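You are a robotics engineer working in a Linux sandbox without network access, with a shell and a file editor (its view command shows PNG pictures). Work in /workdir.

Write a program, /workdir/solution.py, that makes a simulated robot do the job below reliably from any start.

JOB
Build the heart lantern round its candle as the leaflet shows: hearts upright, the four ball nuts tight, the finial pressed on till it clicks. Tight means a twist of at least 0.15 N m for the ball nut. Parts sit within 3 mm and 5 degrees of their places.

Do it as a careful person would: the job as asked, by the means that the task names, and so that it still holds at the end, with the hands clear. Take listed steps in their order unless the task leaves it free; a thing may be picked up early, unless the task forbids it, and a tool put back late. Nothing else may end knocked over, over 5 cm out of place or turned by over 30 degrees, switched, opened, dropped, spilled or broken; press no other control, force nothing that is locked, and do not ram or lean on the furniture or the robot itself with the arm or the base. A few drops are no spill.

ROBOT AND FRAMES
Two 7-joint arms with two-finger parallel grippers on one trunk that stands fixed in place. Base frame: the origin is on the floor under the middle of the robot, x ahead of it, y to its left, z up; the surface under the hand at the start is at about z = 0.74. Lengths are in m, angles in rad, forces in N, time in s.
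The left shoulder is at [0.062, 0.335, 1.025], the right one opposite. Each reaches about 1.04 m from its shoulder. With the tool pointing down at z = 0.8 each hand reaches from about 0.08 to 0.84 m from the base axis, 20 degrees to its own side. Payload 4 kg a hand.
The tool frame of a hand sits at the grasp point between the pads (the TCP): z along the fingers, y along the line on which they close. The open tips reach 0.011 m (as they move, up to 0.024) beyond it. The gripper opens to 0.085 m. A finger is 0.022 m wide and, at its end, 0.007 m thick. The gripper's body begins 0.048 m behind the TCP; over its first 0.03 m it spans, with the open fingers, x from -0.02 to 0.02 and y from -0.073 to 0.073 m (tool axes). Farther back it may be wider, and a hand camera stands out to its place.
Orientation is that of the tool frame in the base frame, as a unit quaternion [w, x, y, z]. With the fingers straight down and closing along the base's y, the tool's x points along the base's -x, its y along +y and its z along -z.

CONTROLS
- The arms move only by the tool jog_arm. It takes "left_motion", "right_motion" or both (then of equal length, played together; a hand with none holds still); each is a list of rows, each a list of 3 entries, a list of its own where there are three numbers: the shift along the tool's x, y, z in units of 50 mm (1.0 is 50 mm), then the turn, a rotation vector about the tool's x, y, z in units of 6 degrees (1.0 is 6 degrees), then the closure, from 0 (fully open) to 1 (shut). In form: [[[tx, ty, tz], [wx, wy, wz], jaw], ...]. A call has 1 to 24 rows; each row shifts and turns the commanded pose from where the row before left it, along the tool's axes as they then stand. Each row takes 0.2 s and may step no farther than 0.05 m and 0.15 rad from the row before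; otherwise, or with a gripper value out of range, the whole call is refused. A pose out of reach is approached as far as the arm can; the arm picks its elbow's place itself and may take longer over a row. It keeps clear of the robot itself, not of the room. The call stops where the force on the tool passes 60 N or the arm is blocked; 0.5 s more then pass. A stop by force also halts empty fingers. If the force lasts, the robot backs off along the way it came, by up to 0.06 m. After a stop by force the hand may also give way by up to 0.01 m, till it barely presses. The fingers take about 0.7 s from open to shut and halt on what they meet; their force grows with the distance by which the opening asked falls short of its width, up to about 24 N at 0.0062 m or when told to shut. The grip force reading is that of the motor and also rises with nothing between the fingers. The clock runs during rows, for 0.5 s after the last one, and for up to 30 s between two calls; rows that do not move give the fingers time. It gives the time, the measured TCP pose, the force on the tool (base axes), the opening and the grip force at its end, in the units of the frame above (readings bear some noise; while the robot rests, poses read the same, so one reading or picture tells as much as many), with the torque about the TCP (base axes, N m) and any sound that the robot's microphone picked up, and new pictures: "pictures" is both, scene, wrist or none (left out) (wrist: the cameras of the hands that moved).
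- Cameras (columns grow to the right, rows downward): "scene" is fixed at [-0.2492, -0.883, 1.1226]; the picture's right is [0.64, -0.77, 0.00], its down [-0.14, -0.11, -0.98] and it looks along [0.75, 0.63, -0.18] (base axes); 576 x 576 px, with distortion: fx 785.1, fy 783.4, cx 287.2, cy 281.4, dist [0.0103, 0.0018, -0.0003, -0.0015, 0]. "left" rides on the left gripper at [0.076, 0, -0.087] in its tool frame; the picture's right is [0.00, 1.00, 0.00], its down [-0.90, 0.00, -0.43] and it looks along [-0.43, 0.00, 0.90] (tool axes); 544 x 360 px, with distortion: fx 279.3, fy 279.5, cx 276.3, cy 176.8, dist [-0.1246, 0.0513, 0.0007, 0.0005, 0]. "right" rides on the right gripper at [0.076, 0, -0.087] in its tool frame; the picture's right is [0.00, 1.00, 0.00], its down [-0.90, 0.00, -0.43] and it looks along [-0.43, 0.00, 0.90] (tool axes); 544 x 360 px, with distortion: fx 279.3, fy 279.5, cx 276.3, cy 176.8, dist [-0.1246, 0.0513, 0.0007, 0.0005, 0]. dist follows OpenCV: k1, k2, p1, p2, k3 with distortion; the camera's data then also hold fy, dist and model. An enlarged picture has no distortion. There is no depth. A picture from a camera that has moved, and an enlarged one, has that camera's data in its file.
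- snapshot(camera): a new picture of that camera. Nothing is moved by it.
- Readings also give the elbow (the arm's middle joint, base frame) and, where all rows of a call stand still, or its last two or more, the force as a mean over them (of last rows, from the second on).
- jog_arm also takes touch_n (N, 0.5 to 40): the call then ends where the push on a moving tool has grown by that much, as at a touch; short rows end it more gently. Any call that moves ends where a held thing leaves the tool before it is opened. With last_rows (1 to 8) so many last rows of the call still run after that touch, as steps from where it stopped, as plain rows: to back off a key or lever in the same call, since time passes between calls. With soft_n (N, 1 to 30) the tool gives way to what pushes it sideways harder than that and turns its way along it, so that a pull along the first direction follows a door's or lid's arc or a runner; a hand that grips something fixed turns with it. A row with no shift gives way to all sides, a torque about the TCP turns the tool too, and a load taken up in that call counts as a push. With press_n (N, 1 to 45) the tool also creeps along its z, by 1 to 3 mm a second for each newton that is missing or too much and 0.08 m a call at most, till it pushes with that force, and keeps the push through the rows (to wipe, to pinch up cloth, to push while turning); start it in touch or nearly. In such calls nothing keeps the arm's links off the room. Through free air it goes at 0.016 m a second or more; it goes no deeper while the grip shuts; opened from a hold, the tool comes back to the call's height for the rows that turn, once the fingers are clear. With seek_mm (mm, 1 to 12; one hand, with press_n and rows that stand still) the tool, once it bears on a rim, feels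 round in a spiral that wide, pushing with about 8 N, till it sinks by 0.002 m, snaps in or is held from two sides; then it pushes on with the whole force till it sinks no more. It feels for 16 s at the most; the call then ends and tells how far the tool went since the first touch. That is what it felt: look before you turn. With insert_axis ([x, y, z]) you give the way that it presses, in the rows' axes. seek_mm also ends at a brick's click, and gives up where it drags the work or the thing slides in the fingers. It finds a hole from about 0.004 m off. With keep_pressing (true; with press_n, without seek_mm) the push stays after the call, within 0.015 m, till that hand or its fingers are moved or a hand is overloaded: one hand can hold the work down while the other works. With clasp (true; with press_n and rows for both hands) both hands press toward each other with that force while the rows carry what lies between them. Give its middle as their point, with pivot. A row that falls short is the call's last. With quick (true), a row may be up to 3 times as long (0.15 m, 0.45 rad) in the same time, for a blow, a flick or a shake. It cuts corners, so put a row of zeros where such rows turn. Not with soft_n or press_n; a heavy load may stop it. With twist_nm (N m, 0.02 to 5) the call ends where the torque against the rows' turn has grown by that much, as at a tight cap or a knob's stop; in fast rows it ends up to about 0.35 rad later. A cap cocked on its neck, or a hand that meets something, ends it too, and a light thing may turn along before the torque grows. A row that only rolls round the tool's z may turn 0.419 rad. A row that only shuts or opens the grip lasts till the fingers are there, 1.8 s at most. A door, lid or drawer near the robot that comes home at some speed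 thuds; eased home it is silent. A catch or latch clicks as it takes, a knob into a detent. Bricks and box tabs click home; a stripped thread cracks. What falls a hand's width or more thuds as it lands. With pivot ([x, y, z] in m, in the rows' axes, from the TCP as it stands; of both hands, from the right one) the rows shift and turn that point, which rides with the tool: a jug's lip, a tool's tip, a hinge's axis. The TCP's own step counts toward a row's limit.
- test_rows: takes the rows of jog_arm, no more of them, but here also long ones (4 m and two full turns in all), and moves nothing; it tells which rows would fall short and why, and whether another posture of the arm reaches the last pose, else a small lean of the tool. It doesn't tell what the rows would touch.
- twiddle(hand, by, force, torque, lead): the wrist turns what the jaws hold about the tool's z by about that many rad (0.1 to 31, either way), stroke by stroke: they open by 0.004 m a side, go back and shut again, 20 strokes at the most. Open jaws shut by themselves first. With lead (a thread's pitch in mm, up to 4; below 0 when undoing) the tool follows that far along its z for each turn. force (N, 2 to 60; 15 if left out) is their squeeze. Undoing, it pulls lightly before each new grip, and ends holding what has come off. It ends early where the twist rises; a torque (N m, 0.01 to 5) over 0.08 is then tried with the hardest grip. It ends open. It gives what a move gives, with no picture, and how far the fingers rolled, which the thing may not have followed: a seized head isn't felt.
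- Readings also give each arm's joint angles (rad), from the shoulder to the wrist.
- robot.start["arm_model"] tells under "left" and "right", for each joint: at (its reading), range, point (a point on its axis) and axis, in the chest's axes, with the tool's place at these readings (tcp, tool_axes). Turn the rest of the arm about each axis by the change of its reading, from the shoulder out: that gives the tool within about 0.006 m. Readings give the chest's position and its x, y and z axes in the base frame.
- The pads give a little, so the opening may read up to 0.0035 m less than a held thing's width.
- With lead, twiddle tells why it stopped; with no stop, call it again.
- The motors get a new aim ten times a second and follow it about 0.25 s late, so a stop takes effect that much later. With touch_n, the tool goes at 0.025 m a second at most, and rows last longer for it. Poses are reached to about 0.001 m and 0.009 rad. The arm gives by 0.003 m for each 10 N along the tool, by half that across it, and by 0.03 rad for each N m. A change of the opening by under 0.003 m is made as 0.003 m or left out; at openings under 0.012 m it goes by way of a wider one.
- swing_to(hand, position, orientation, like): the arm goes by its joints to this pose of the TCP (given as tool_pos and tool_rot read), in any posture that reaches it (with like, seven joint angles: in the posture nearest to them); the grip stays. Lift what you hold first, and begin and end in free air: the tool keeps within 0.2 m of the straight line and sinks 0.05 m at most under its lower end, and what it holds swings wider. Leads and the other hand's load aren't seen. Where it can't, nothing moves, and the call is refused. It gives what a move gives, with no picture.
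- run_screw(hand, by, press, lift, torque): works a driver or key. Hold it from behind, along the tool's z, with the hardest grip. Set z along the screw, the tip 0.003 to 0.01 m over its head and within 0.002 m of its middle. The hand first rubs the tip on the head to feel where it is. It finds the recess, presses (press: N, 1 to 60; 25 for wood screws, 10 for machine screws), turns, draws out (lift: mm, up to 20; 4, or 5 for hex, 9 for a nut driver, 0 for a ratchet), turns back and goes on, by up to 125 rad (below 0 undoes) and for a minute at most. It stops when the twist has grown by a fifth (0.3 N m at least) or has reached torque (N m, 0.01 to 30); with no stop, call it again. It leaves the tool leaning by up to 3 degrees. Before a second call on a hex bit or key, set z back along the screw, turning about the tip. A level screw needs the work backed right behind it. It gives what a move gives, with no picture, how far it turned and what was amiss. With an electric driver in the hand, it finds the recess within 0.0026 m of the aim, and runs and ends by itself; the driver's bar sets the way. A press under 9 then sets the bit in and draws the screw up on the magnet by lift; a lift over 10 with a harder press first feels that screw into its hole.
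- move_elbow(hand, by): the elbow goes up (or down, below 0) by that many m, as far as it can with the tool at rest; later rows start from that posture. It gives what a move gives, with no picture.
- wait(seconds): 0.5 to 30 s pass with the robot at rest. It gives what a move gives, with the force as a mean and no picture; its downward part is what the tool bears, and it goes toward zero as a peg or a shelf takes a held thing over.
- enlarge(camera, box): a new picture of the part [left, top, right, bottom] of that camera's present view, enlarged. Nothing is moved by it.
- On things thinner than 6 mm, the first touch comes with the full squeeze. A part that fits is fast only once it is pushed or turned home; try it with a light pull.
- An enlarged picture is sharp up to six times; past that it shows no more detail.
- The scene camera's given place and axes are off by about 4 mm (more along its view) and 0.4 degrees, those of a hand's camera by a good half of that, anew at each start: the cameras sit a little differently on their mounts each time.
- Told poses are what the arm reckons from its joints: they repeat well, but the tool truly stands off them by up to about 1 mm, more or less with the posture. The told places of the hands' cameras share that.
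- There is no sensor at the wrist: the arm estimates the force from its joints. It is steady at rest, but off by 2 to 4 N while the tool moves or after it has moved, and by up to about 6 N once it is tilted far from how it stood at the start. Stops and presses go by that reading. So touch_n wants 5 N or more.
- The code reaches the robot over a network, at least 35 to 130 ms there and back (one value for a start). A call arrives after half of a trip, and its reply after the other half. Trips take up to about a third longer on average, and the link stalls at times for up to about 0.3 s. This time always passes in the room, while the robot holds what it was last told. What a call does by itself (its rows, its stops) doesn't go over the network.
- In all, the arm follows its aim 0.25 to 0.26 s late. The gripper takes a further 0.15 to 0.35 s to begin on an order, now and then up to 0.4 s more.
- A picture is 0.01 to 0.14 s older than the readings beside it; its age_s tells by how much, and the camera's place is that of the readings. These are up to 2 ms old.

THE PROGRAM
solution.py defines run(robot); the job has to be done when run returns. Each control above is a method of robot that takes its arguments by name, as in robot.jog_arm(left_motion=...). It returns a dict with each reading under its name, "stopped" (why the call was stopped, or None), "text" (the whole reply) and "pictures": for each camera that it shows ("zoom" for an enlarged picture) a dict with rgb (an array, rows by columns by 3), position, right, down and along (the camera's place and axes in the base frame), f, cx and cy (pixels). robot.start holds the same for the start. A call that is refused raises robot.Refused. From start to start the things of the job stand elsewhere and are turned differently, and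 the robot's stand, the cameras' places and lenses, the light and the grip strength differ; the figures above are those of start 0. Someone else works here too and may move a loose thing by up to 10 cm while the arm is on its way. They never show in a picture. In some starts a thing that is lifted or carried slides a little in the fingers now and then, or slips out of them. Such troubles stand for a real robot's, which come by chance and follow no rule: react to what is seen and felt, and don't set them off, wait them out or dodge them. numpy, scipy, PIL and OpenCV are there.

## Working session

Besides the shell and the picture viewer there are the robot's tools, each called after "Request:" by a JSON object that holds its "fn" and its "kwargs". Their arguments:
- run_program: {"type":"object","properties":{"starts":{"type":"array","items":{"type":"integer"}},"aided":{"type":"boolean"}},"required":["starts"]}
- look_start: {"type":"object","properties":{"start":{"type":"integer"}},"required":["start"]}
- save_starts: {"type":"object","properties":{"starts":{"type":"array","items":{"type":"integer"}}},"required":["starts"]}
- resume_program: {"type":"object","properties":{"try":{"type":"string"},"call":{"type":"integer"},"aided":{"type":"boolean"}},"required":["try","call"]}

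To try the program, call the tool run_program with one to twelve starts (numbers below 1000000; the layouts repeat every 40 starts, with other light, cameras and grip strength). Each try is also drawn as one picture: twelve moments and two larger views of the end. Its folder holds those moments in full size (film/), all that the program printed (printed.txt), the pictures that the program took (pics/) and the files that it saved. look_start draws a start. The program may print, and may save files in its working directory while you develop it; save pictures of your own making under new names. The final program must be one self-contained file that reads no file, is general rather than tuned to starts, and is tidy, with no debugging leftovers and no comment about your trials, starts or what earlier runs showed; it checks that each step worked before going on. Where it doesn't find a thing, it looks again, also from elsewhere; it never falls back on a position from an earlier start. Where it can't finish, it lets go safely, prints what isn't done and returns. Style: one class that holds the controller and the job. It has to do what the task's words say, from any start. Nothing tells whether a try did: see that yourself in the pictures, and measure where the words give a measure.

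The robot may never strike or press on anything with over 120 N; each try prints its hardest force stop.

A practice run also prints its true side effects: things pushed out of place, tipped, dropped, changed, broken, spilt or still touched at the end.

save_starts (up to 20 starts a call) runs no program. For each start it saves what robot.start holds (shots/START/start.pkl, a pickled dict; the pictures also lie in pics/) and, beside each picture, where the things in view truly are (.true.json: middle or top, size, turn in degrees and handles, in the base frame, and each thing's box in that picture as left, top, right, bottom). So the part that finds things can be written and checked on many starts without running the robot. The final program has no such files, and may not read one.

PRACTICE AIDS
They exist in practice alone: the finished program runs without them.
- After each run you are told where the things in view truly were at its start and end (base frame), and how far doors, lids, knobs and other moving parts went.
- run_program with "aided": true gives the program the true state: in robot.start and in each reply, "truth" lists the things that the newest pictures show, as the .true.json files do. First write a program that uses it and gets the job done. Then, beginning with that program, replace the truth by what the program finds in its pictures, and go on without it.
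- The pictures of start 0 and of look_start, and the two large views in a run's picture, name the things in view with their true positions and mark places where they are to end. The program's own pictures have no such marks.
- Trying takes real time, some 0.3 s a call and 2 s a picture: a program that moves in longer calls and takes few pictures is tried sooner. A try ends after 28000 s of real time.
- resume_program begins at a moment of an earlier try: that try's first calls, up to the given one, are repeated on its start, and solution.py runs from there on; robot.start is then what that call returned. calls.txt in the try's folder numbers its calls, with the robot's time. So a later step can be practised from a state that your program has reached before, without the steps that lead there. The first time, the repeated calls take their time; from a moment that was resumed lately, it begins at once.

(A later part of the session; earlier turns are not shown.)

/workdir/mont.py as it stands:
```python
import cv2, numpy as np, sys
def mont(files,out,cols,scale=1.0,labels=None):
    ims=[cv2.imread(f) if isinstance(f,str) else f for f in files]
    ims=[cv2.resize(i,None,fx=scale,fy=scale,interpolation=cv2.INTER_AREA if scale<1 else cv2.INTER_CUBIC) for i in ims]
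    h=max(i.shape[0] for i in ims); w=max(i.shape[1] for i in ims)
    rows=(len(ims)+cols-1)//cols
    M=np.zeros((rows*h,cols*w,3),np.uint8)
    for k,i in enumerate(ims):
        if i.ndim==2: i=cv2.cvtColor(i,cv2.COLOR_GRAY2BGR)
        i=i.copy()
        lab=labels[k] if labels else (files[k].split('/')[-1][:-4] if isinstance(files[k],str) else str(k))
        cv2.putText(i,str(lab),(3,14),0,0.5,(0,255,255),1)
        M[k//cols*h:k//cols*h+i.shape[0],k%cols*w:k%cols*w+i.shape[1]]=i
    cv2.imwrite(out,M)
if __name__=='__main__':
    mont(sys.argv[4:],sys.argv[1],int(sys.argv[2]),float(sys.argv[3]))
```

View /workdir/v/scenes.png

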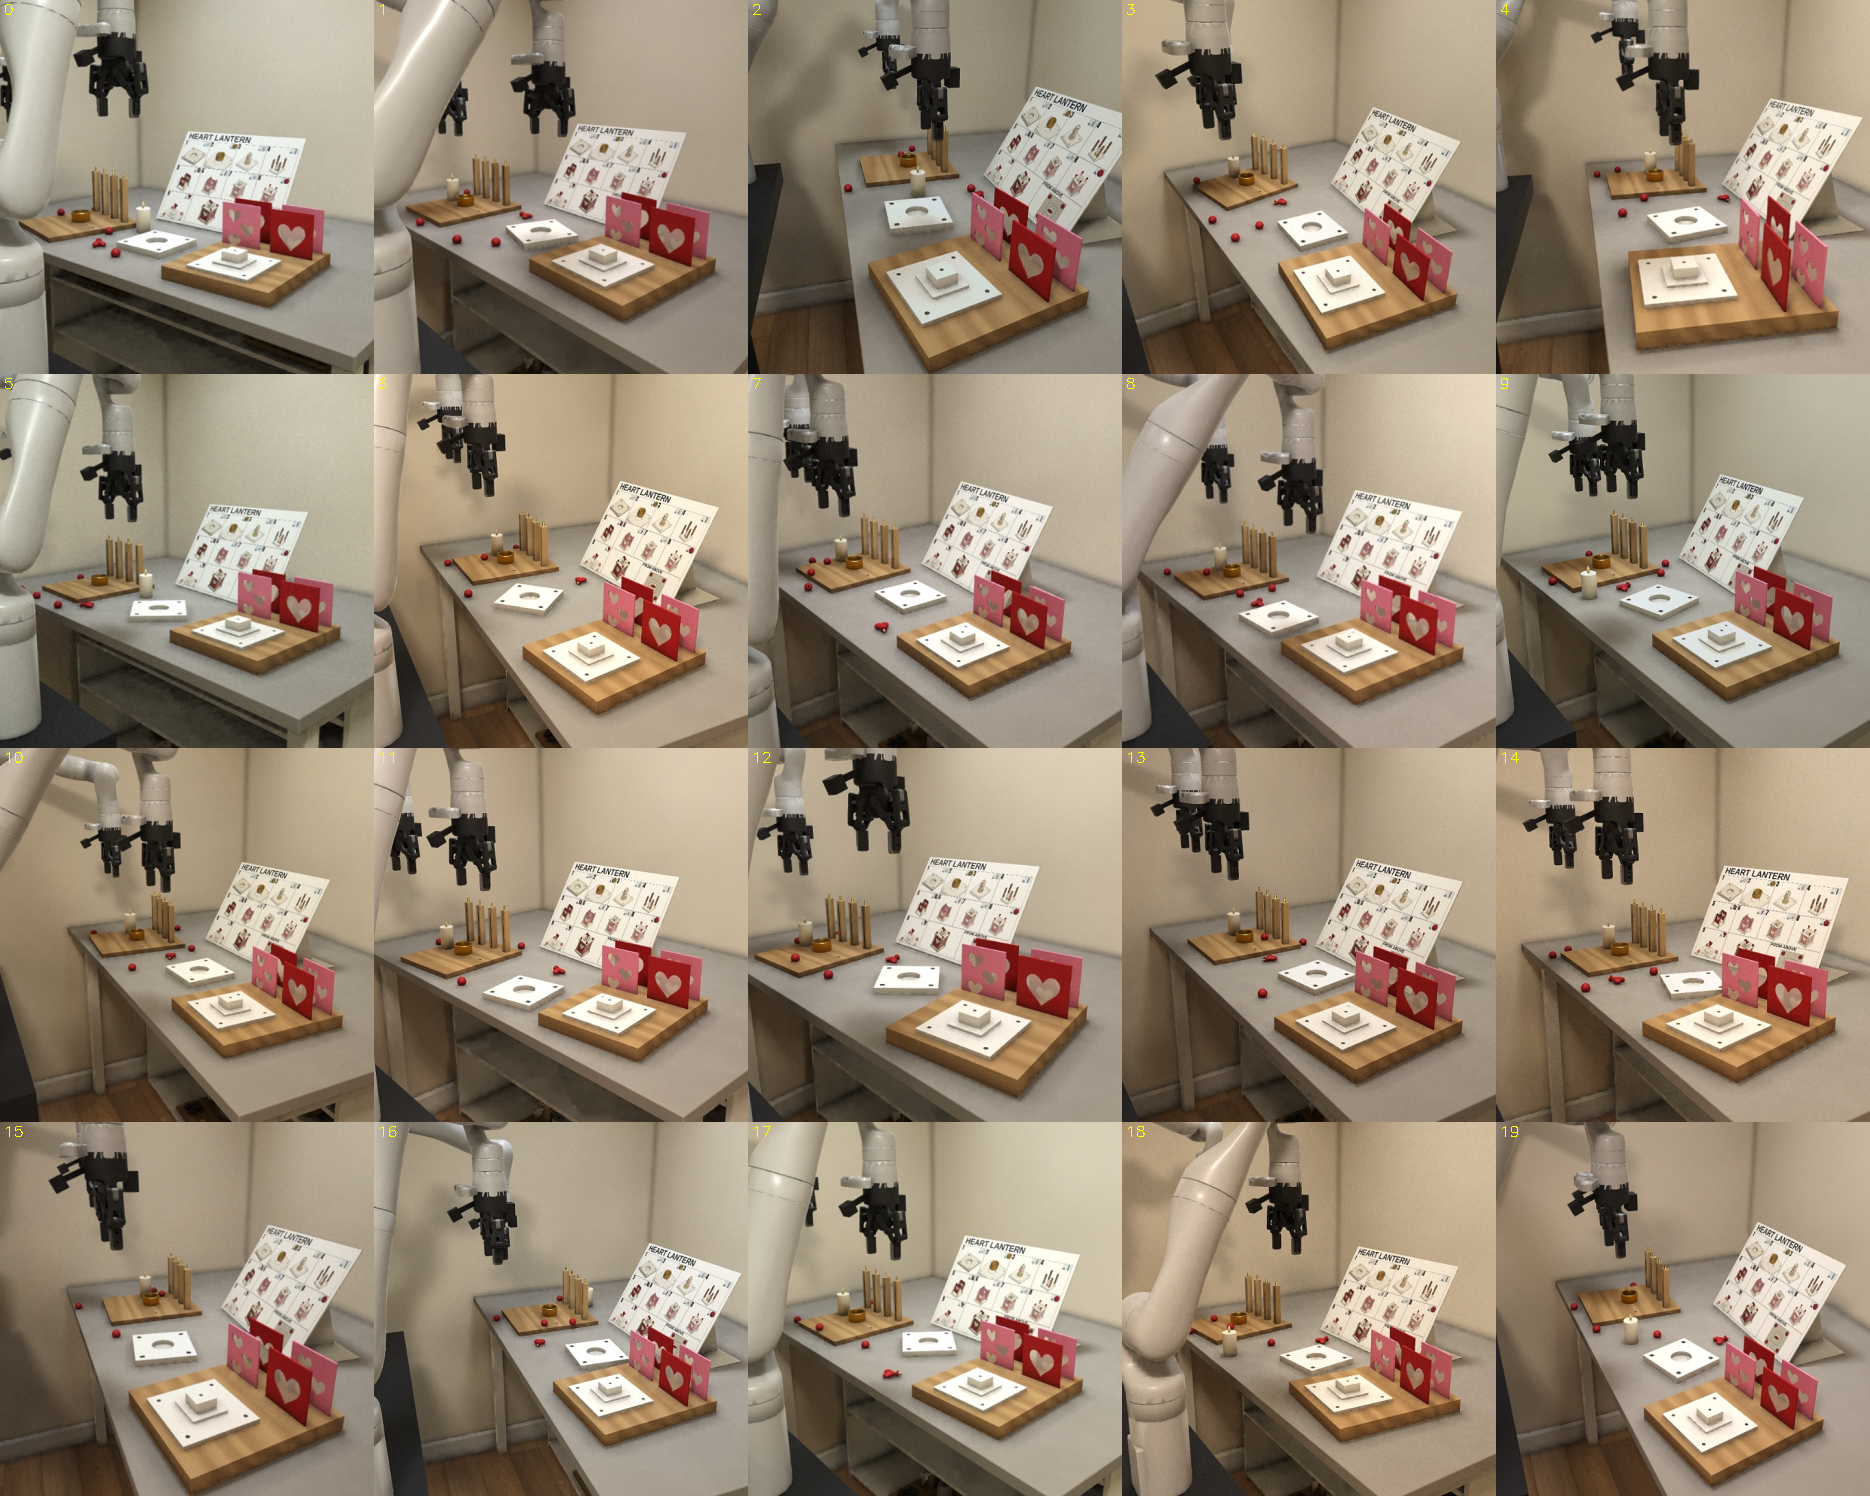

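View /workdir/v/rights.png

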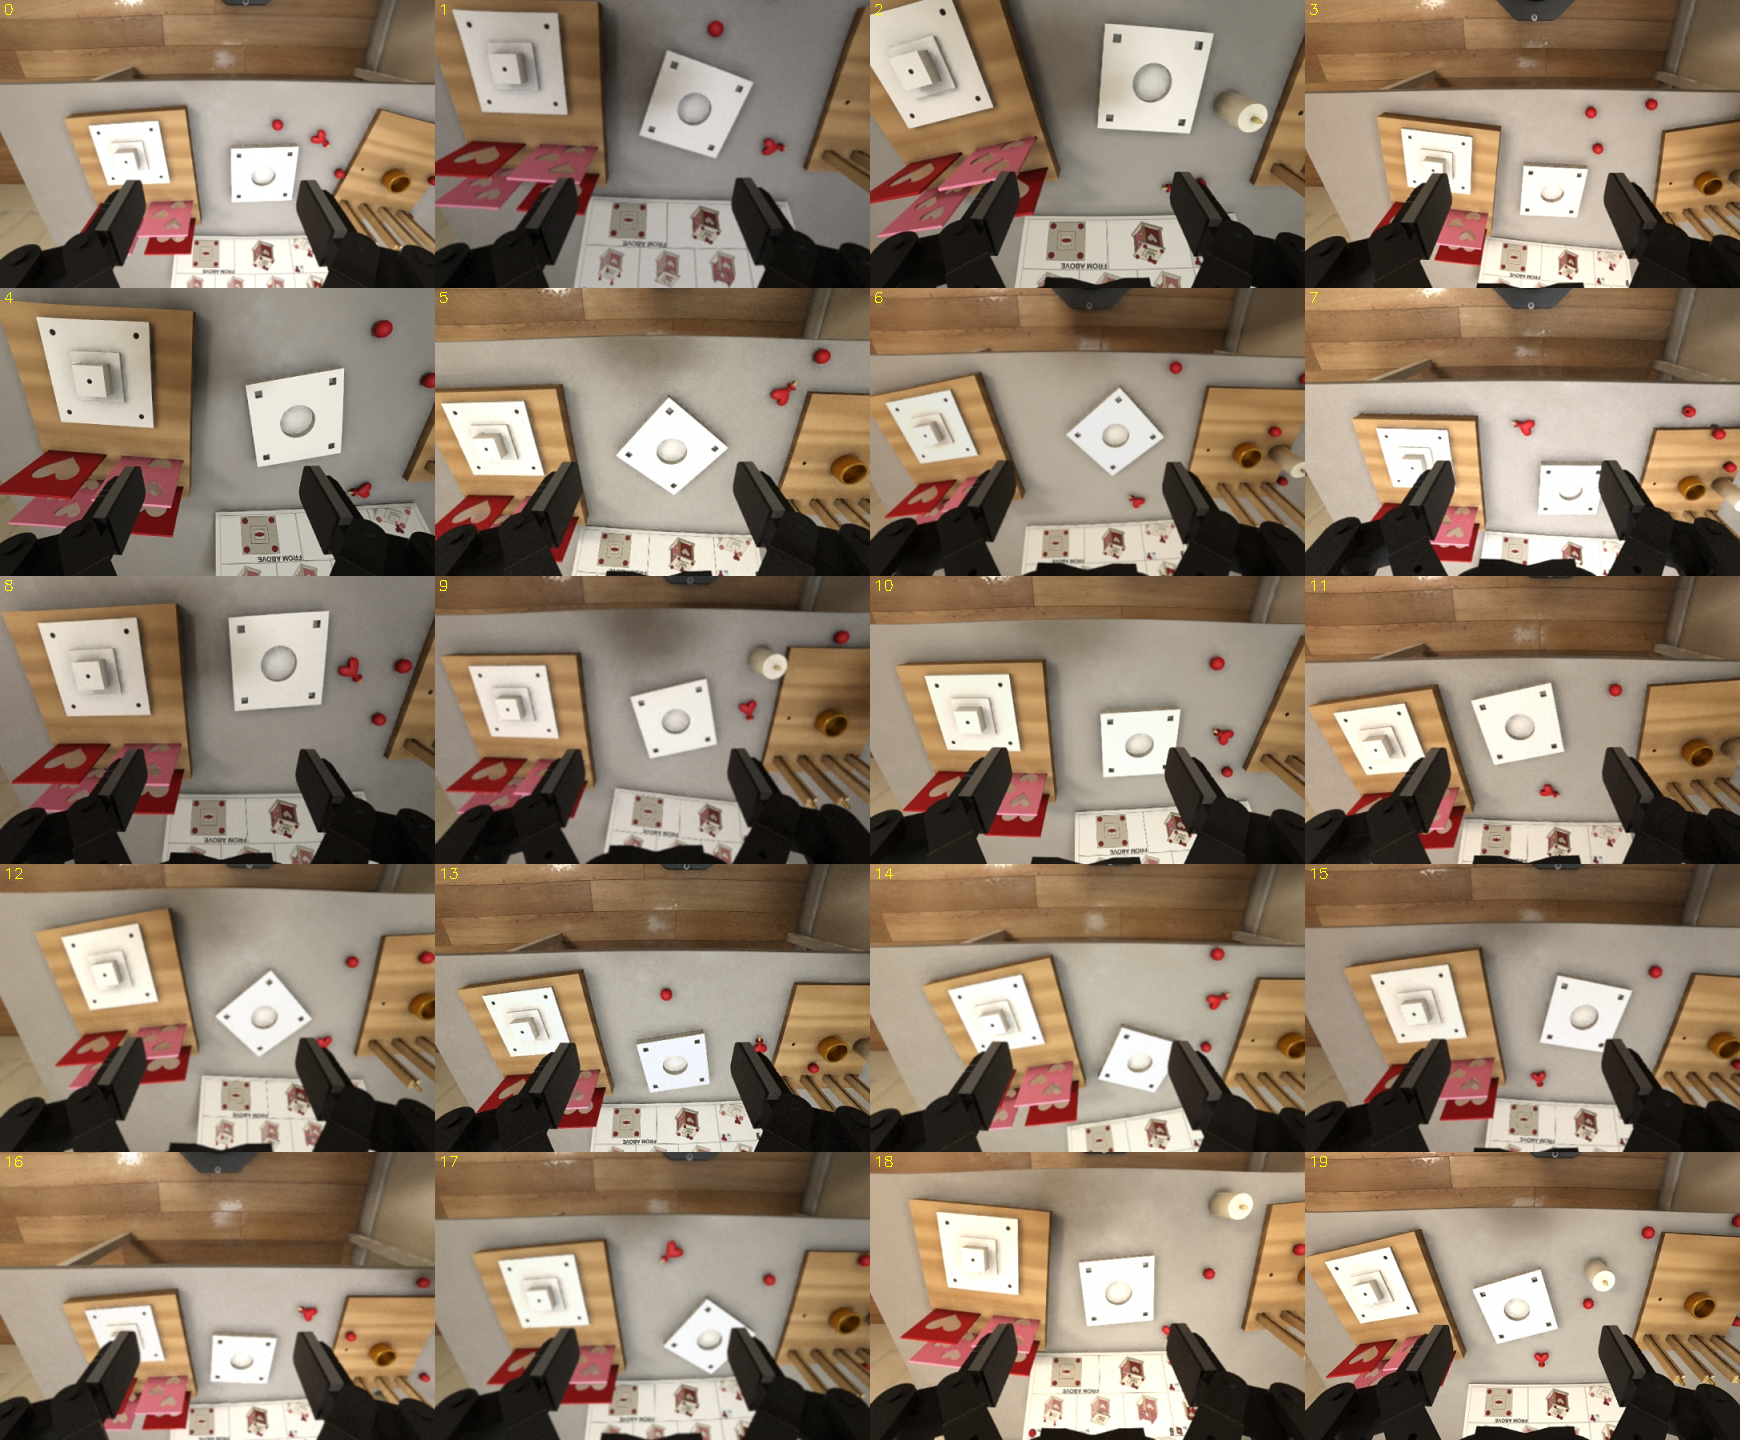

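```bash
cd /workdir; python3 - <<'E'
import json,glob
for i in range(20):
    T={}
    for c in('scene','left','right'):
        for t in json.load(open(f'shots/{i}/pics/000_{c}.true.json'))['things']:
            T[(t['name'],tuple(t['centre']))]=t
    s=f'{i}: '
    seen=set()
    for (n,c),t in sorted(T.items()):
        if n in('corner post','red heart panel','pink heart panel','lantern roof') and n in seen: continue
        seen.add(n)
        if n in ('red heart panel','pink heart panel','corner post'): continue
        s+=f"{n.split()[-1][:6]} {c[0]:.3f},{c[1]:.3f},{c[2]:.3f} y{t['yaw']:.0f}"+(f" t{t['tilt']}" if t['tilt'] else '')+'; '
    print(s)
    for (n,c),t in T.items():
        if 'fin' in n: print(t)
E
```

```text
0: nut 0.533,0.002,0.751 y50; nut 0.654,0.163,0.751 y180; nut 0.668,0.399,0.766 y154; nut 0.800,0.398,0.751 y-169; candle 0.733,0.108,0.784 y85; cup 0.663,0.296,0.769 y-103; base 0.653,-0.019,0.749 y92; roof 0.590,-0.301,0.787 y-86; 
1: nut 0.377,0.240,0.751 y86; nut 0.382,0.050,0.751 y29; nut 0.441,-0.030,0.751 y80; nut 0.657,0.459,0.751 y-107; candle 0.556,0.376,0.799 y-91; cup 0.554,0.296,0.769 y-91; base 0.563,-0.055,0.749 y-108; roof 0.489,-0.325,0.787 y-93; 
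2: nut 0.365,0.171,0.751 y138; nut 0.554,0.373,0.766 y-88; nut 0.613,0.473,0.751 y-176; nut 0.696,0.078,0.751 y-69; candle 0.547,0.091,0.784 y142; cup 0.562,0.296,0.769 y-91; base 0.515,-0.033,0.749 y-3; roof 0.489,-0.340,0.787 y-77; 
3: nut 0.421,0.210,0.751 y12; nut 0.440,0.085,0.751 y136; nut 0.460,0.481,0.766 y98; nut 0.522,0.111,0.751 y-144; candle 0.594,0.469,0.799 y-81; cup 0.607,0.390,0.769 y-81; base 0.636,0.016,0.749 y-4; roof 0.542,-0.233,0.787 y-98; 
4: nut 0.377,0.381,0.751 y28; nut 0.421,0.003,0.751 y-136; nut 0.450,0.423,0.751 y-118; nut 0.492,0.104,0.751 y-57; candle 0.550,0.330,0.799 y-90; cup 0.550,0.250,0.769 y-90; base 0.559,-0.103,0.749 y-169; roof 0.482,-0.388,0.787 y-94; 
5: nut 0.420,0.196,0.751 y146; nut 0.424,0.334,0.751 y13; nut 0.424,0.442,0.751 y173; nut 0.650,0.465,0.751 y167; candle 0.672,0.122,0.784 y83; cup 0.627,0.306,0.769 y-91; base 0.589,-0.041,0.749 y-41; roof 0.558,-0.349,0.787 y-89; 
6: nut 0.370,0.164,0.751 y129; nut 0.383,0.436,0.751 y-144; nut 0.494,0.399,0.766 y67; nut 0.639,0.487,0.751 y93; candle 0.550,0.430,0.799 y-90; cup 0.550,0.350,0.769 y-90; base 0.510,0.057,0.749 y44; roof 0.489,-0.315,0.787 y-80; 
7: nut 0.450,0.305,0.751 y74 t119; nut 0.494,0.376,0.766 y-33; nut 0.560,0.509,0.751 y-13; nut 0.577,0.436,0.766 y143; candle 0.631,0.440,0.799 y-89; cup 0.633,0.360,0.769 y-89; base 0.645,0.076,0.749 y-1; roof 0.549,-0.250,0.787 y-91; 
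8: nut 0.402,0.415,0.751 y16; nut 0.487,0.299,0.766 y-108; nut 0.503,0.105,0.751 y-136; nut 0.600,0.092,0.751 y-140; candle 0.550,0.330,0.799 y-90; cup 0.550,0.250,0.769 y-90; base 0.502,-0.105,0.749 y-175; roof 0.507,-0.378,0.787 y-89; 
9: nut 0.386,0.179,0.751 y60; nut 0.579,0.346,0.751 y-128; nut 0.671,0.059,0.751 y-44; nut 0.727,0.120,0.751 y64 t126; candle 0.429,0.033,0.784 y157; cup 0.550,0.200,0.769 y-90; base 0.551,-0.117,0.749 y104; roof 0.502,-0.419,0.787 y-91; 
10: nut 0.505,0.429,0.751 y88 t125; nut 0.512,0.030,0.751 y121; nut 0.746,0.112,0.751 y-149; nut 0.806,0.354,0.751 y-107; candle 0.622,0.357,0.799 y-94; cup 0.616,0.277,0.769 y-94; base 0.670,-0.092,0.749 y94; roof 0.596,-0.386,0.787 y-90; 
11: nut 0.499,0.051,0.751 y155; nut 0.642,0.415,0.751 y-20; nut 0.668,0.388,0.750 y-137 t164; nut 0.809,0.191,0.751 y-96; candle 0.618,0.320,0.799 y-85; cup 0.625,0.240,0.769 y-85; base 0.570,-0.121,0.749 y-77; roof 0.592,-0.383,0.787 y-83; 
12: nut 0.455,0.264,0.766 y-134; nut 0.470,0.126,0.751 y104; nut 0.563,0.460,0.751 y-168; nut 0.695,0.437,0.751 y164; candle 0.551,0.381,0.799 y-86; cup 0.556,0.301,0.769 y-86; base 0.588,-0.039,0.749 y-47; roof 0.480,-0.329,0.787 y-83; 
13: nut 0.528,-0.120,0.751 y-147; nut 0.681,0.404,0.751 y176; nut 0.707,0.227,0.766 y-153; nut 0.807,0.161,0.751 y-117; candle 0.650,0.330,0.799 y-90; cup 0.650,0.250,0.769 y-90; base 0.695,-0.097,0.749 y11; roof 0.579,-0.391,0.787 y-84; 
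14: nut 0.460,0.139,0.751 y165; nut 0.481,0.465,0.751 y79; nut 0.542,0.501,0.751 y155; nut 0.664,0.163,0.751 y-175; candle 0.650,0.430,0.799 y-90; cup 0.650,0.350,0.769 y-90; base 0.698,0.018,0.749 y-109; roof 0.575,-0.264,0.787 y-79; 
15: nut 0.410,0.363,0.751 y-154; nut 0.477,0.096,0.751 y168; nut 0.687,0.341,0.766 y-154; nut 0.688,0.434,0.751 y-110; candle 0.635,0.361,0.799 y-93; cup 0.631,0.281,0.769 y-93; base 0.568,-0.031,0.749 y-11; roof 0.536,-0.336,0.787 y-84; 
16: nut 0.471,0.447,0.751 y-5; nut 0.599,0.308,0.766 y-80; nut 0.691,0.286,0.766 y36; nut 0.751,0.568,0.751 y136; candle 0.827,0.471,0.784 y3; cup 0.650,0.400,0.769 y-90; base 0.673,0.062,0.749 y-93; roof 0.589,-0.194,0.787 y-85; 
17: nut 0.467,0.394,0.751 y-148; nut 0.468,0.246,0.766 y2; nut 0.515,0.070,0.751 y-155; nut 0.750,0.388,0.751 y-41; candle 0.600,0.330,0.799 y-90; cup 0.600,0.250,0.769 y-90; base 0.653,-0.038,0.749 y54; roof 0.532,-0.363,0.787 y-86; 
18: nut 0.370,0.417,0.751 y128; nut 0.469,0.458,0.766 y168; nut 0.479,0.344,0.766 y177; nut 0.536,0.177,0.751 y-47; candle 0.401,0.171,0.784 y29; cup 0.531,0.397,0.769 y-84; base 0.576,-0.009,0.749 y96; roof 0.489,-0.269,0.787 y-97; 
19: nut 0.408,0.278,0.751 y-2; nut 0.435,0.101,0.751 y134; nut 0.588,0.002,0.751 y-40; nut 0.636,0.370,0.751 y-48; candle 0.511,0.006,0.784 y-160; cup 0.581,0.243,0.769 y-92; base 0.598,-0.151,0.749 y107; roof 0.540,-0.440,0.787 y-79; 
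```

View /workdir/v/lefts.png

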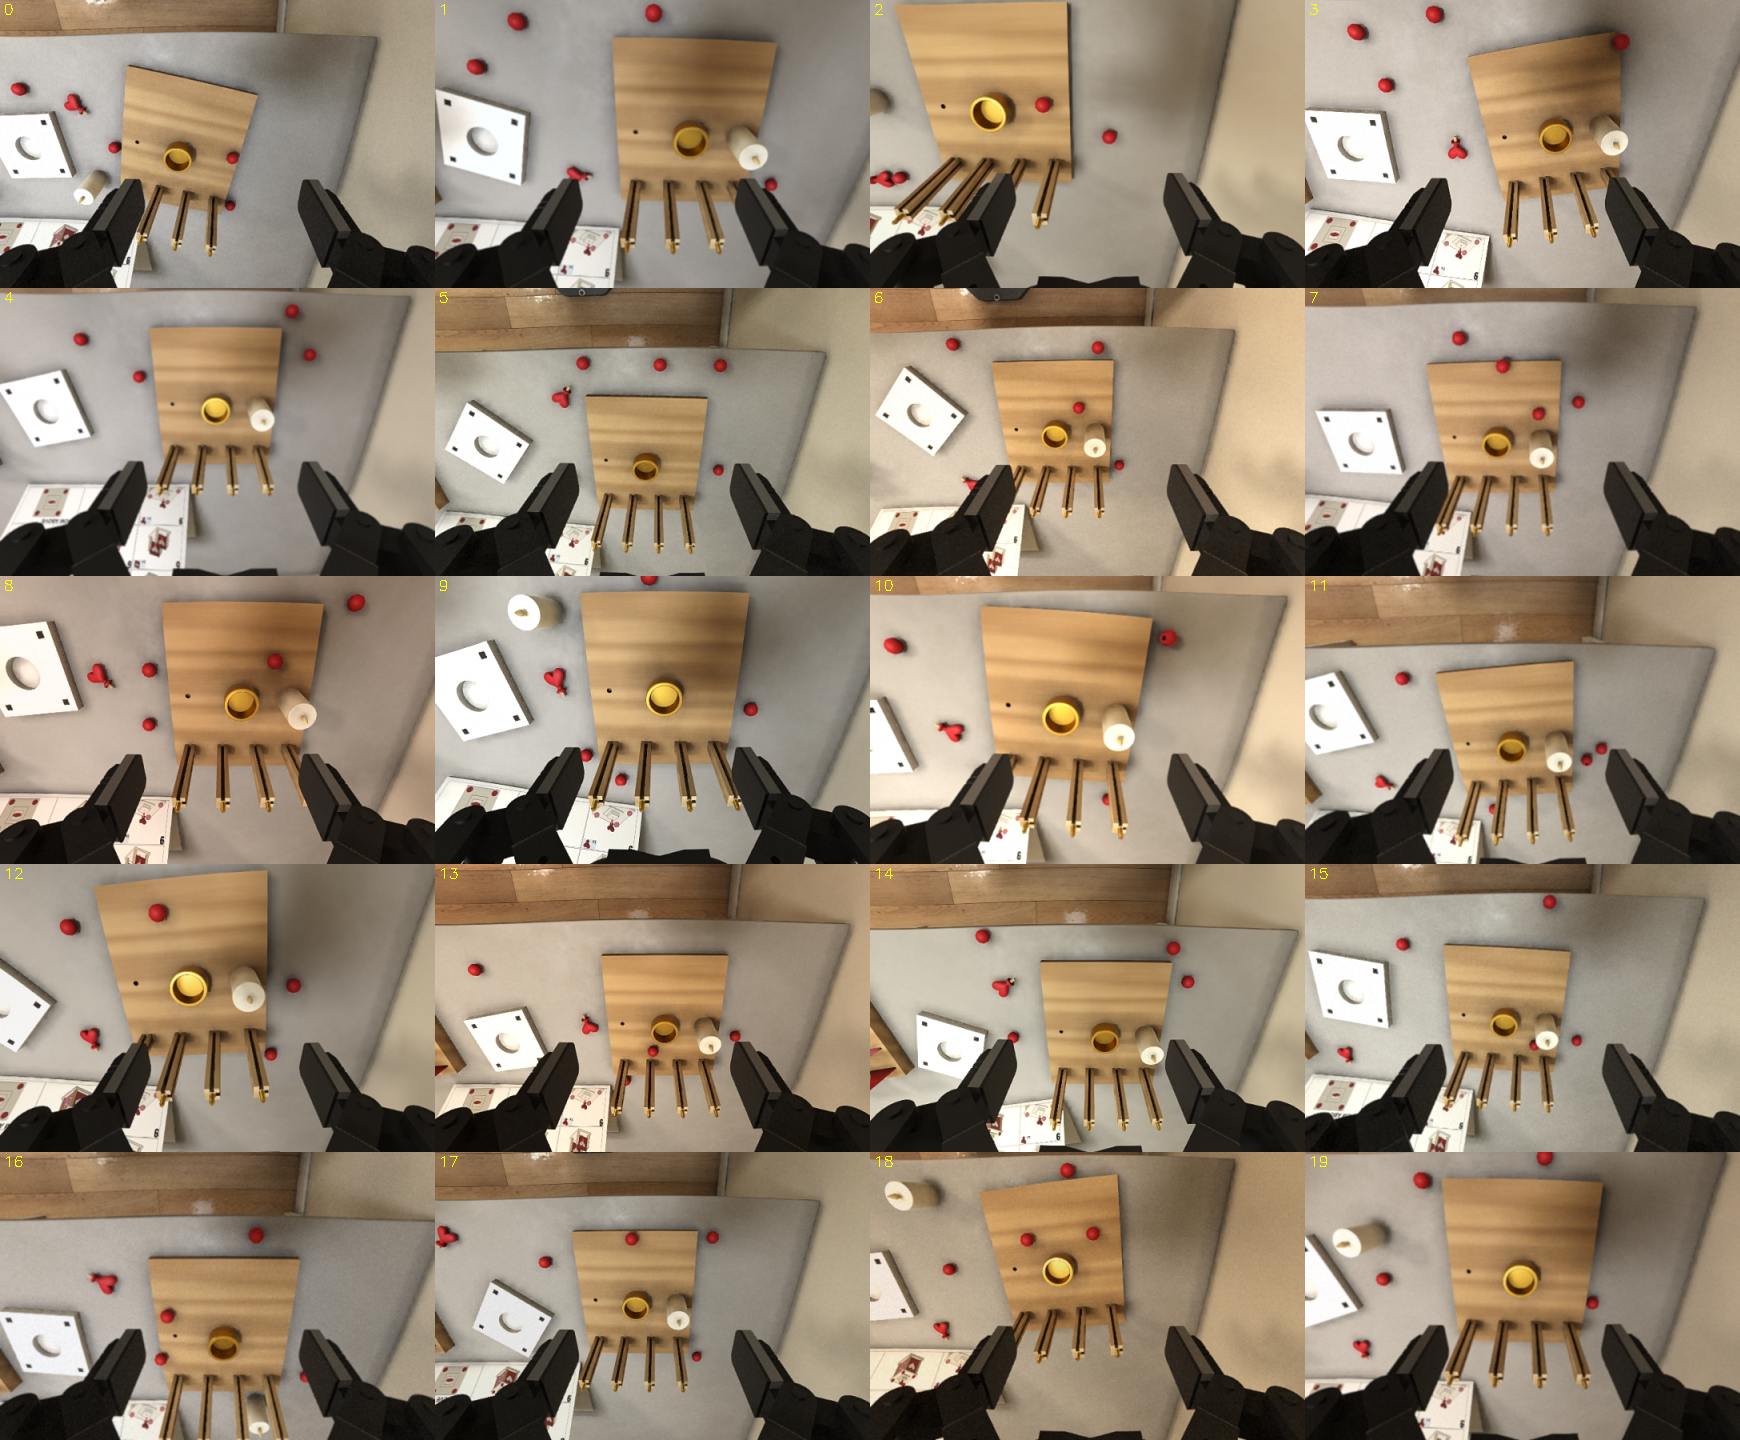

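```bash
cd /workdir; cat > lib0.py <<'E'
import numpy as np, cv2
from scipy.spatial.transform import Rotation as Rot
def q2R(q): return Rot.from_quat([q[1],q[2],q[3],q[0]]).as_matrix()
def R2q(R):
    q=Rot.from_matrix(R).as_quat(); return [float(q[3]),float(q[0]),float(q[1]),float(q[2])]
def Rz(a): return Rot.from_rotvec([0,0,a]).as_matrix()
def Ry(a): return Rot.from_rotvec([0,a,0]).as_matrix()
def Rx(a): return Rot.from_rotvec([a,0,0]).as_matrix()
DOWN=np.diag([-1.,1,-1])
def down(yaw=0,pitch=0): return Rz(np.radians(yaw))@Ry(-np.radians(pitch))@DOWN
class C:
    def __init__(s,robot):
        s.r=robot; s.st=dict(robot.start); s.jaw={h:float(np.clip(1-s.st[h+'_grip_width']/0.0853,0,1)) for h in('left','right')}
    def up(s,r):
        s.st.update({k:v for k,v in r.items() if k!='pictures'}); return r
    def pose(s,h): return np.array(s.st[h+'_tool_pos']),q2R(s.st[h+'_tool_rot'])
    def rows(s,h,p,R,step=0.045,ang=0.14,jaw=None):
        p0,R0=s.pose(h)
        if R is None: R=R0
        w=Rot.from_matrix(R0.T@R).as_rotvec(); d=np.array(p)-p0
        n=max(1,int(np.ceil(max(np.linalg.norm(d)/step,np.linalg.norm(w)/ang))))
        out=[];Rk=R0;dR=Rot.from_rotvec(w/n).as_matrix()
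        if jaw is not None: s.jaw[h]=jaw
        for k in range(n):
            out.append([(Rk.T@d/n/0.05).tolist(),(w/n/np.radians(6)).tolist(),s.jaw[h]]); Rk=Rk@dR
        return out
    def move(s,h,p,R=None,step=0.045,jaw=None,v=True,**k):
        rows=s.rows(h,p,R,step,jaw=jaw)
        for i in range(0,len(rows),24):
            r=s.up(s.r.jog_arm(**{h+'_motion':rows[i:i+24]},**k))
            if r['stopped']: break
        p1,R1=s.pose(h)
        if v: print(f"t{r['t']:.1f}",h,'at',np.round(p1,4),'err',np.round((p1-p)*1000,1),np.round(np.degrees(Rot.from_matrix(R1@(R1 if R is None else R).T).as_rotvec()),2),'F',r[h+'_contact_force'],'w',r[h+'_grip_width'],r['stopped'] or '')
        return r
    def grip(s,h,jaw):
        s.jaw[h]=jaw
        r=s.up(s.r.jog_arm(**{h+'_motion':[[[0,0,0],[0,0,0],jaw]]}))
        print('grip',jaw,r[h+'_grip_width'],r[h+'_gripper_force'],r[h+'_contact_force']); return r
    def cam_to(s,h,target,dist,R):
        c=R@np.array([0.076,0,-0.087]); a=R@np.array([-0.43,0,0.903])
        return s.move(h,np.array(target)-a*dist-c,R)
    def zoom(s,h,x,half):
        pic=s.r.snapshot(camera=h)['pictures'][h]
        return s.zoomp(h,pic,x,half)
    def zoomp(s,h,pic,x,half):
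        d=np.array(x)-pic['position']; z=d@pic['along']
        u=pic['cx']+pic['f']*(d@pic['right'])/z; v=pic['cy']+pic['f']*(d@pic['down'])/z; r=half*pic['f']/z
        H,W=pic['rgb'].shape[:2]
        return s.r.enlarge(camera=h,box=[int(max(0,u-r)),int(max(0,v-r)),int(min(W,u+r)),int(min(H,v+r))])
E
cat > solution.py <<'E'
import sys; sys.path.insert(0,'/workdir')
from lib0 import *
def run(robot):
    c=C(robot)
    r=c.cam_to('right',[0.86,-0.03,0.86],0.36,down(0,25))
    print(r['text'])
    robot.snapshot(camera='right')
    for b in([150,60,280,190],[260,60,390,190],[150,170,280,300],[260,170,390,300]):
        r=robot.enlarge(camera='right',box=b); print(r['text'],r['pictures']['zoom']['rgb'].shape)
    c.move('right',[0.68,-0.019,0.90],down(0))
    c.zoom('right',[0.653,-0.019,0.758],0.09)
    c.move('right',[0.6,-0.3,1.0],down(0))
    c.move('left',[0.70,0.303,0.96],down(0))
    c.zoom('left',[0.763,0.303,0.885],0.03)
    c.move('left',[0.76,0.303,0.96],down(0))
    c.zoom('left',[0.763,0.303,0.885],0.03)
    c.move('left',[0.56,0.1,1.0],down(0))
    c.move('left',[0.56,0.1,0.85],down(0))
    c.zoom('left',[0.57,0.075,0.75],0.04)
E
```

```text
(no output)
```

Request:
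{"fn": "run_program", "kwargs": {"starts": [0]}}

```text
start 0: the program ran to its end; ended at 16 s after 20 calls; force stops 0; side effects: none; picture: runs/003_start0/film.png
truly, at the start (base frame, m): lantern base middle [0.653, -0.019, 0.749], turned 92.0 degrees; corner post middle [0.776, 0.36, 0.821], turned -103.0 degrees; red heart panel middle [0.773, -0.226, 0.807], turned -86.0 degrees; corner post middle [0.763, 0.303, 0.821], turned -103.0 degrees; pink heart panel middle [0.781, -0.354, 0.807], turned -86.0 degrees; corner post middle [0.749, 0.247, 0.821], turned -103.0 degrees; red heart panel middle [0.726, -0.357, 0.807], turned -86.0 degrees; corner post middle [0.736, 0.19, 0.821], turned -103.0 degrees; pink heart panel middle [0.718, -0.229, 0.807], turned -86.0 degrees; gold candle cup middle [0.663, 0.296, 0.769], turned -103.0 degrees; battery pillar candle middle [0.733, 0.108, 0.784], turned 85.0 degrees; lantern roof middle [0.59, -0.301, 0.787], turned -86.0 degrees; ball nut middle [0.668, 0.399, 0.766], turned 154.0 degrees; ball nut middle [0.533, 0.002, 0.751], turned 50.0 degrees; ball nut middle [0.654, 0.163, 0.751], turned 180.0 degrees; ball nut middle [0.8, 0.398, 0.751], turned -169.0 degrees
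truly, at the end (base frame, m): lantern base middle [0.653, -0.019, 0.749], turned 92.0 degrees; corner post middle [0.776, 0.36, 0.821], turned -103.0 degrees; red heart panel middle [0.773, -0.226, 0.807], turned -86.0 degrees; corner post middle [0.763, 0.303, 0.821], turned -103.0 degrees; pink heart panel middle [0.781, -0.354, 0.807], turned -86.0 degrees; corner post middle [0.749, 0.247, 0.821], turned -103.0 degrees; red heart panel middle [0.726, -0.357, 0.807], turned -86.0 degrees; corner post middle [0.736, 0.19, 0.821], turned -103.0 degrees; pink heart panel middle [0.718, -0.229, 0.807], turned -86.0 degrees; gold candle cup middle [0.663, 0.296, 0.769], turned -103.0 degrees; battery pillar candle middle [0.733, 0.108, 0.784], turned 85.0 degrees; lantern roof middle [0.59, -0.301, 0.787], turned -86.0 degrees; ball nut middle [0.668, 0.399, 0.766], turned 154.0 degrees; ball nut middle [0.533, 0.002, 0.751], turned 50.0 degrees; ball nut middle [0.654, 0.163, 0.751], turned 180.0 degrees; heart finial middle [0.569, 0.105, 0.747], turned -39.0 degrees
t1.8 right at [ 0.6883 -0.0296  1.0419] err [ 0.3  0.4 -0.6] [-0.34  0.4  -0.07] F [-1.5, -0.8, -1.9] w 0.0853 
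t: 1.8
left_tool_pos: [0.531, 0.3771, 1.0538]
left_tool_rot: [0.001, 0.001, 1.0, 0.001]
left_contact_force: [-0.4, 1.0, 0.1]
left_wrist_torque: [-0.1, -0.05, -0.04]
left_grip_width: 0.0853
left_gripper_force: 0.1
left_joint angles: [0.456, 0.489, 0.923, 1.356, -0.384, 1.478, -2.697]
left_elbow: [0.2452, 0.2479, 1.3939]
right_tool_pos: [0.6883, -0.0296, 1.0419]
right_tool_rot: [0.213, 0.0, 0.977, -0.003]
right_contact_force: [-1.5, -0.8, -1.9]
right_wrist_torque: [0.06, -0.37, -0.19]
right_grip_width: 0.0853
right_gripper_force: 0.1
right_joint angles: [0.412, 0.719, -0.304, 0.941, 0.482, 1.176, 2.417]
right_elbow: [0.315, -0.2252, 1.3428]
right joints allow a turn about the tool's z of: [6.109, -0.698]
chest position: [-0.0001, 0.0001, 1.0248]
chest axes: [[1.0, 0.0, 0.0], [0.0, 1.0, 0.0], [0.0, 0.0, 1.0]]
2.64 times; it has an f, cx and cy of its own (358, 544, 3)
2.66 times; it has an f, cx and cy of its own (358, 544, 3)
2.64 times; it has an f, cx and cy of its own (358, 544, 3)
2.65 times; it has an f, cx and cy of its own (358, 544, 3)
t3.9 right at [ 0.6807 -0.0183  0.9   ] err [0.7 0.7 0. ] [ 0.46 -0.34  0.23] F [-0.1, -1.8, -4.2] w 0.0853 
t6.9 right at [ 0.5995 -0.2996  1.001 ] err [-0.5  0.4  1. ] [-0.11 -0.11  0.  ] F [0.2, -2.3, -1.4] w 0.0853 
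t8.5 left at [0.6998 0.3032 0.9598] err [-0.2  0.2 -0.2] [ 0.23  0.23 -0.11] F [-0.6, -1.4, 0.9] w 0.0853 
t10.8 left at [0.75   0.3028 0.9601] err [-10.   -0.2   0.1] [-0.34 -0.23  0.11] F [0.5, 0.4, 1.4] w 0.0853 
t14.0 left at [0.5597 0.1006 0.9986] err [-0.3  0.6 -1.4] [ 0.11 -0.23 -0.34] F [-0.7, -0.3, -0.3] w 0.0853 
t16.2 left at [0.5597 0.0995 0.8511] err [-0.3 -0.5  1.1] [0.11 0.23 0.11] F [0.0, -1.2, 1.1] w 0.0853
```

```bash
cd /workdir; ls runs/003_start0/pics/*.png; cat runs/003_start0/calls.txt | cut -c1-150 | head -30
```

```text
runs/003_start0/pics/000_left.png
runs/003_start0/pics/000_right.png
runs/003_start0/pics/000_scene.png
runs/003_start0/pics/002_right.png
runs/003_start0/pics/003_zoom.png
runs/003_start0/pics/004_zoom.png
runs/003_start0/pics/005_zoom.png
runs/003_start0/pics/006_zoom.png
runs/003_start0/pics/008_right.png
runs/003_start0/pics/009_zoom.png
runs/003_start0/pics/013_left.png
runs/003_start0/pics/014_zoom.png
runs/003_start0/pics/016_left.png
runs/003_start0/pics/017_zoom.png
runs/003_start0/pics/021_left.png
runs/003_start0/pics/022_zoom.png
1 1.8 s jog_arm
2 1.9 s snapshot
3 2.0 s enlarge
4 2.1 s enlarge
5 2.2 s enlarge
6 2.3 s enlarge
7 3.9 s jog_arm
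8 4.0 s snapshot
9 4.1 s enlarge
10 6.9 s jog_arm
11 8.5 s jog_arm
12 8.6 s snapshot
13 8.7 s enlarge
14 10.8 s jog_arm
15 10.9 s snapshot
16 11.0 s enlarge
17 14.0 s jog_arm
18 16.2 s jog_arm
19 16.3 s snapshot
20 16.4 s enlarge
```

```bash
cd /workdir; P=runs/003_start0/pics; python3 mont.py v/a.png 3 1.0 $P/002_right.png $P/00[3-6]_zoom.png $P/008_right.png $P/009_zoom.png $P/013_left.png $P/014_zoom.png $P/016_left.png $P/017_zoom.png $P/022_zoom.png
```

```text
(no output)
```

View /workdir/v/a.png

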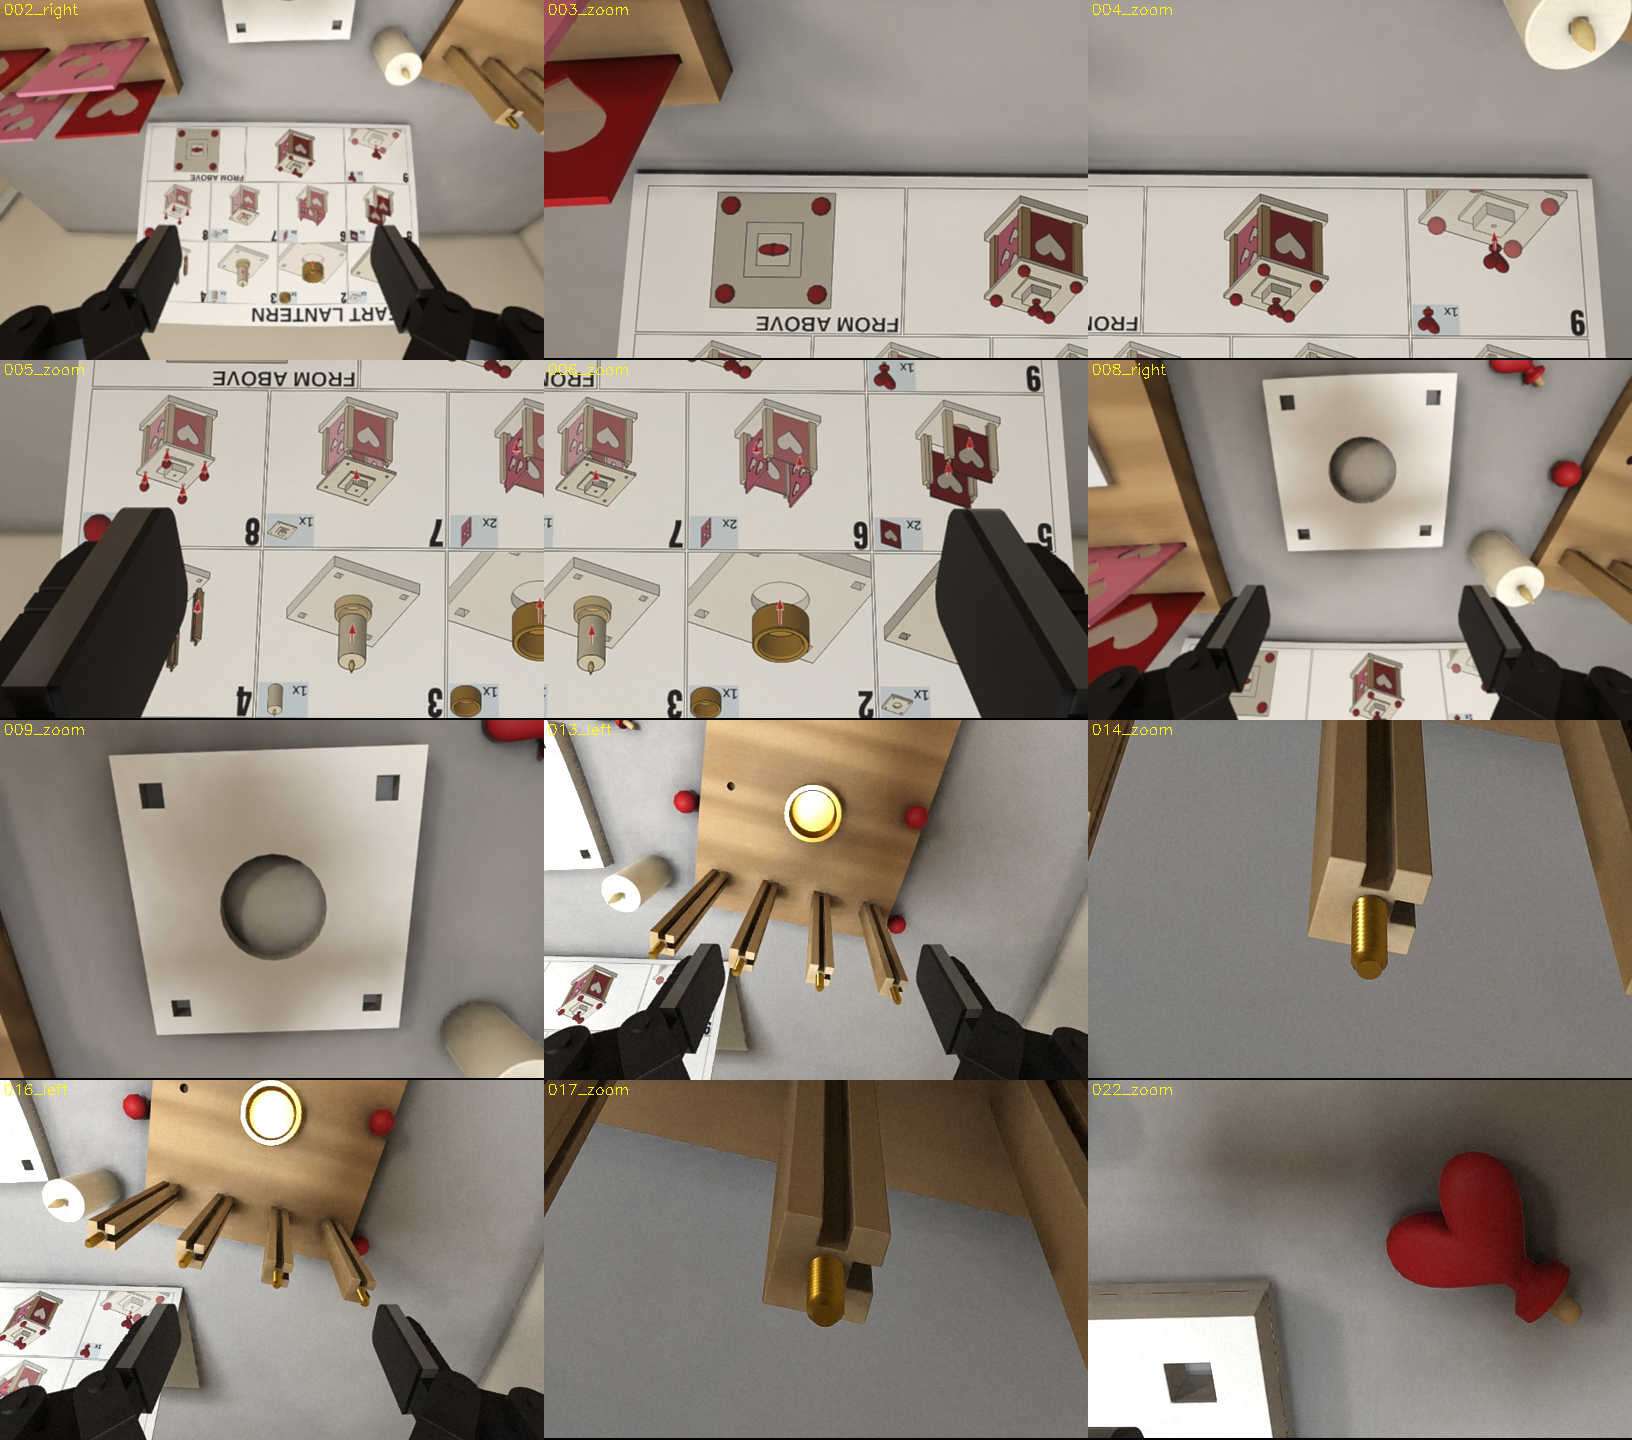

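```bash
cd /workdir; cat > solution.py <<'E'
import sys; sys.path.insert(0,'/workdir')
from lib0 import *
def run(robot):
    c=C(robot)
    r=c.cam_to('right',[0.86,-0.03,0.86],0.36,down(0,25))
    for b in([250,125,340,185],[270,178,360,238],[340,178,410,238],[160,125,240,180]):
        r=robot.enlarge(camera='right',box=b)
    c.move('right',[0.55,-0.05,0.95],down(0))
    def j(t,w=(0,0,0),n=1,z=0):
        p0,R0=c.pose('right')
        r=c.up(robot.jog_arm(right_motion=[[[x/50/n for x in t],[x/6/n for x in w],0]]*n+[[[0,0,0],[0,0,0],0]]*z))
        p1,R1=c.pose('right')
        print(t,w,n,z,'->',np.round(R0.T@(p1-p0)*1000,1),np.round(np.degrees(Rot.from_matrix(R0.T@R1).as_rotvec()),2),p1,r['right_contact_force'],r['right_wrist_torque'],r['t'])
    for i in range(3): j((0,0,0))
    for i in range(5): j((0.3,0,0))
    for i in range(5): j((-0.3,0,0))
    for i in range(3): j((0,1,0))
    for i in range(3): j((0,-1,0))
    for i in range(3): j((0,0,1))
    for i in range(3): j((0,0,0),(0,0,0.3))
    for i in range(3): j((0,0,0),(0.3,0,0))
    for i in range(2): j((0,0,20));j((0,0,-20));j((0,0,0))
    for jaw in (0.2,0.4,0.6,0.7,0.8,0.9,1.0,0.9,0.5,0): c.grip('right',jaw)
    print(robot.test_rows(right_motion=[[[-8,0,0],[0,0,0],0]]))
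    print(robot.wait(seconds=0.5)['text'])
E
```

```text
(no output)
```

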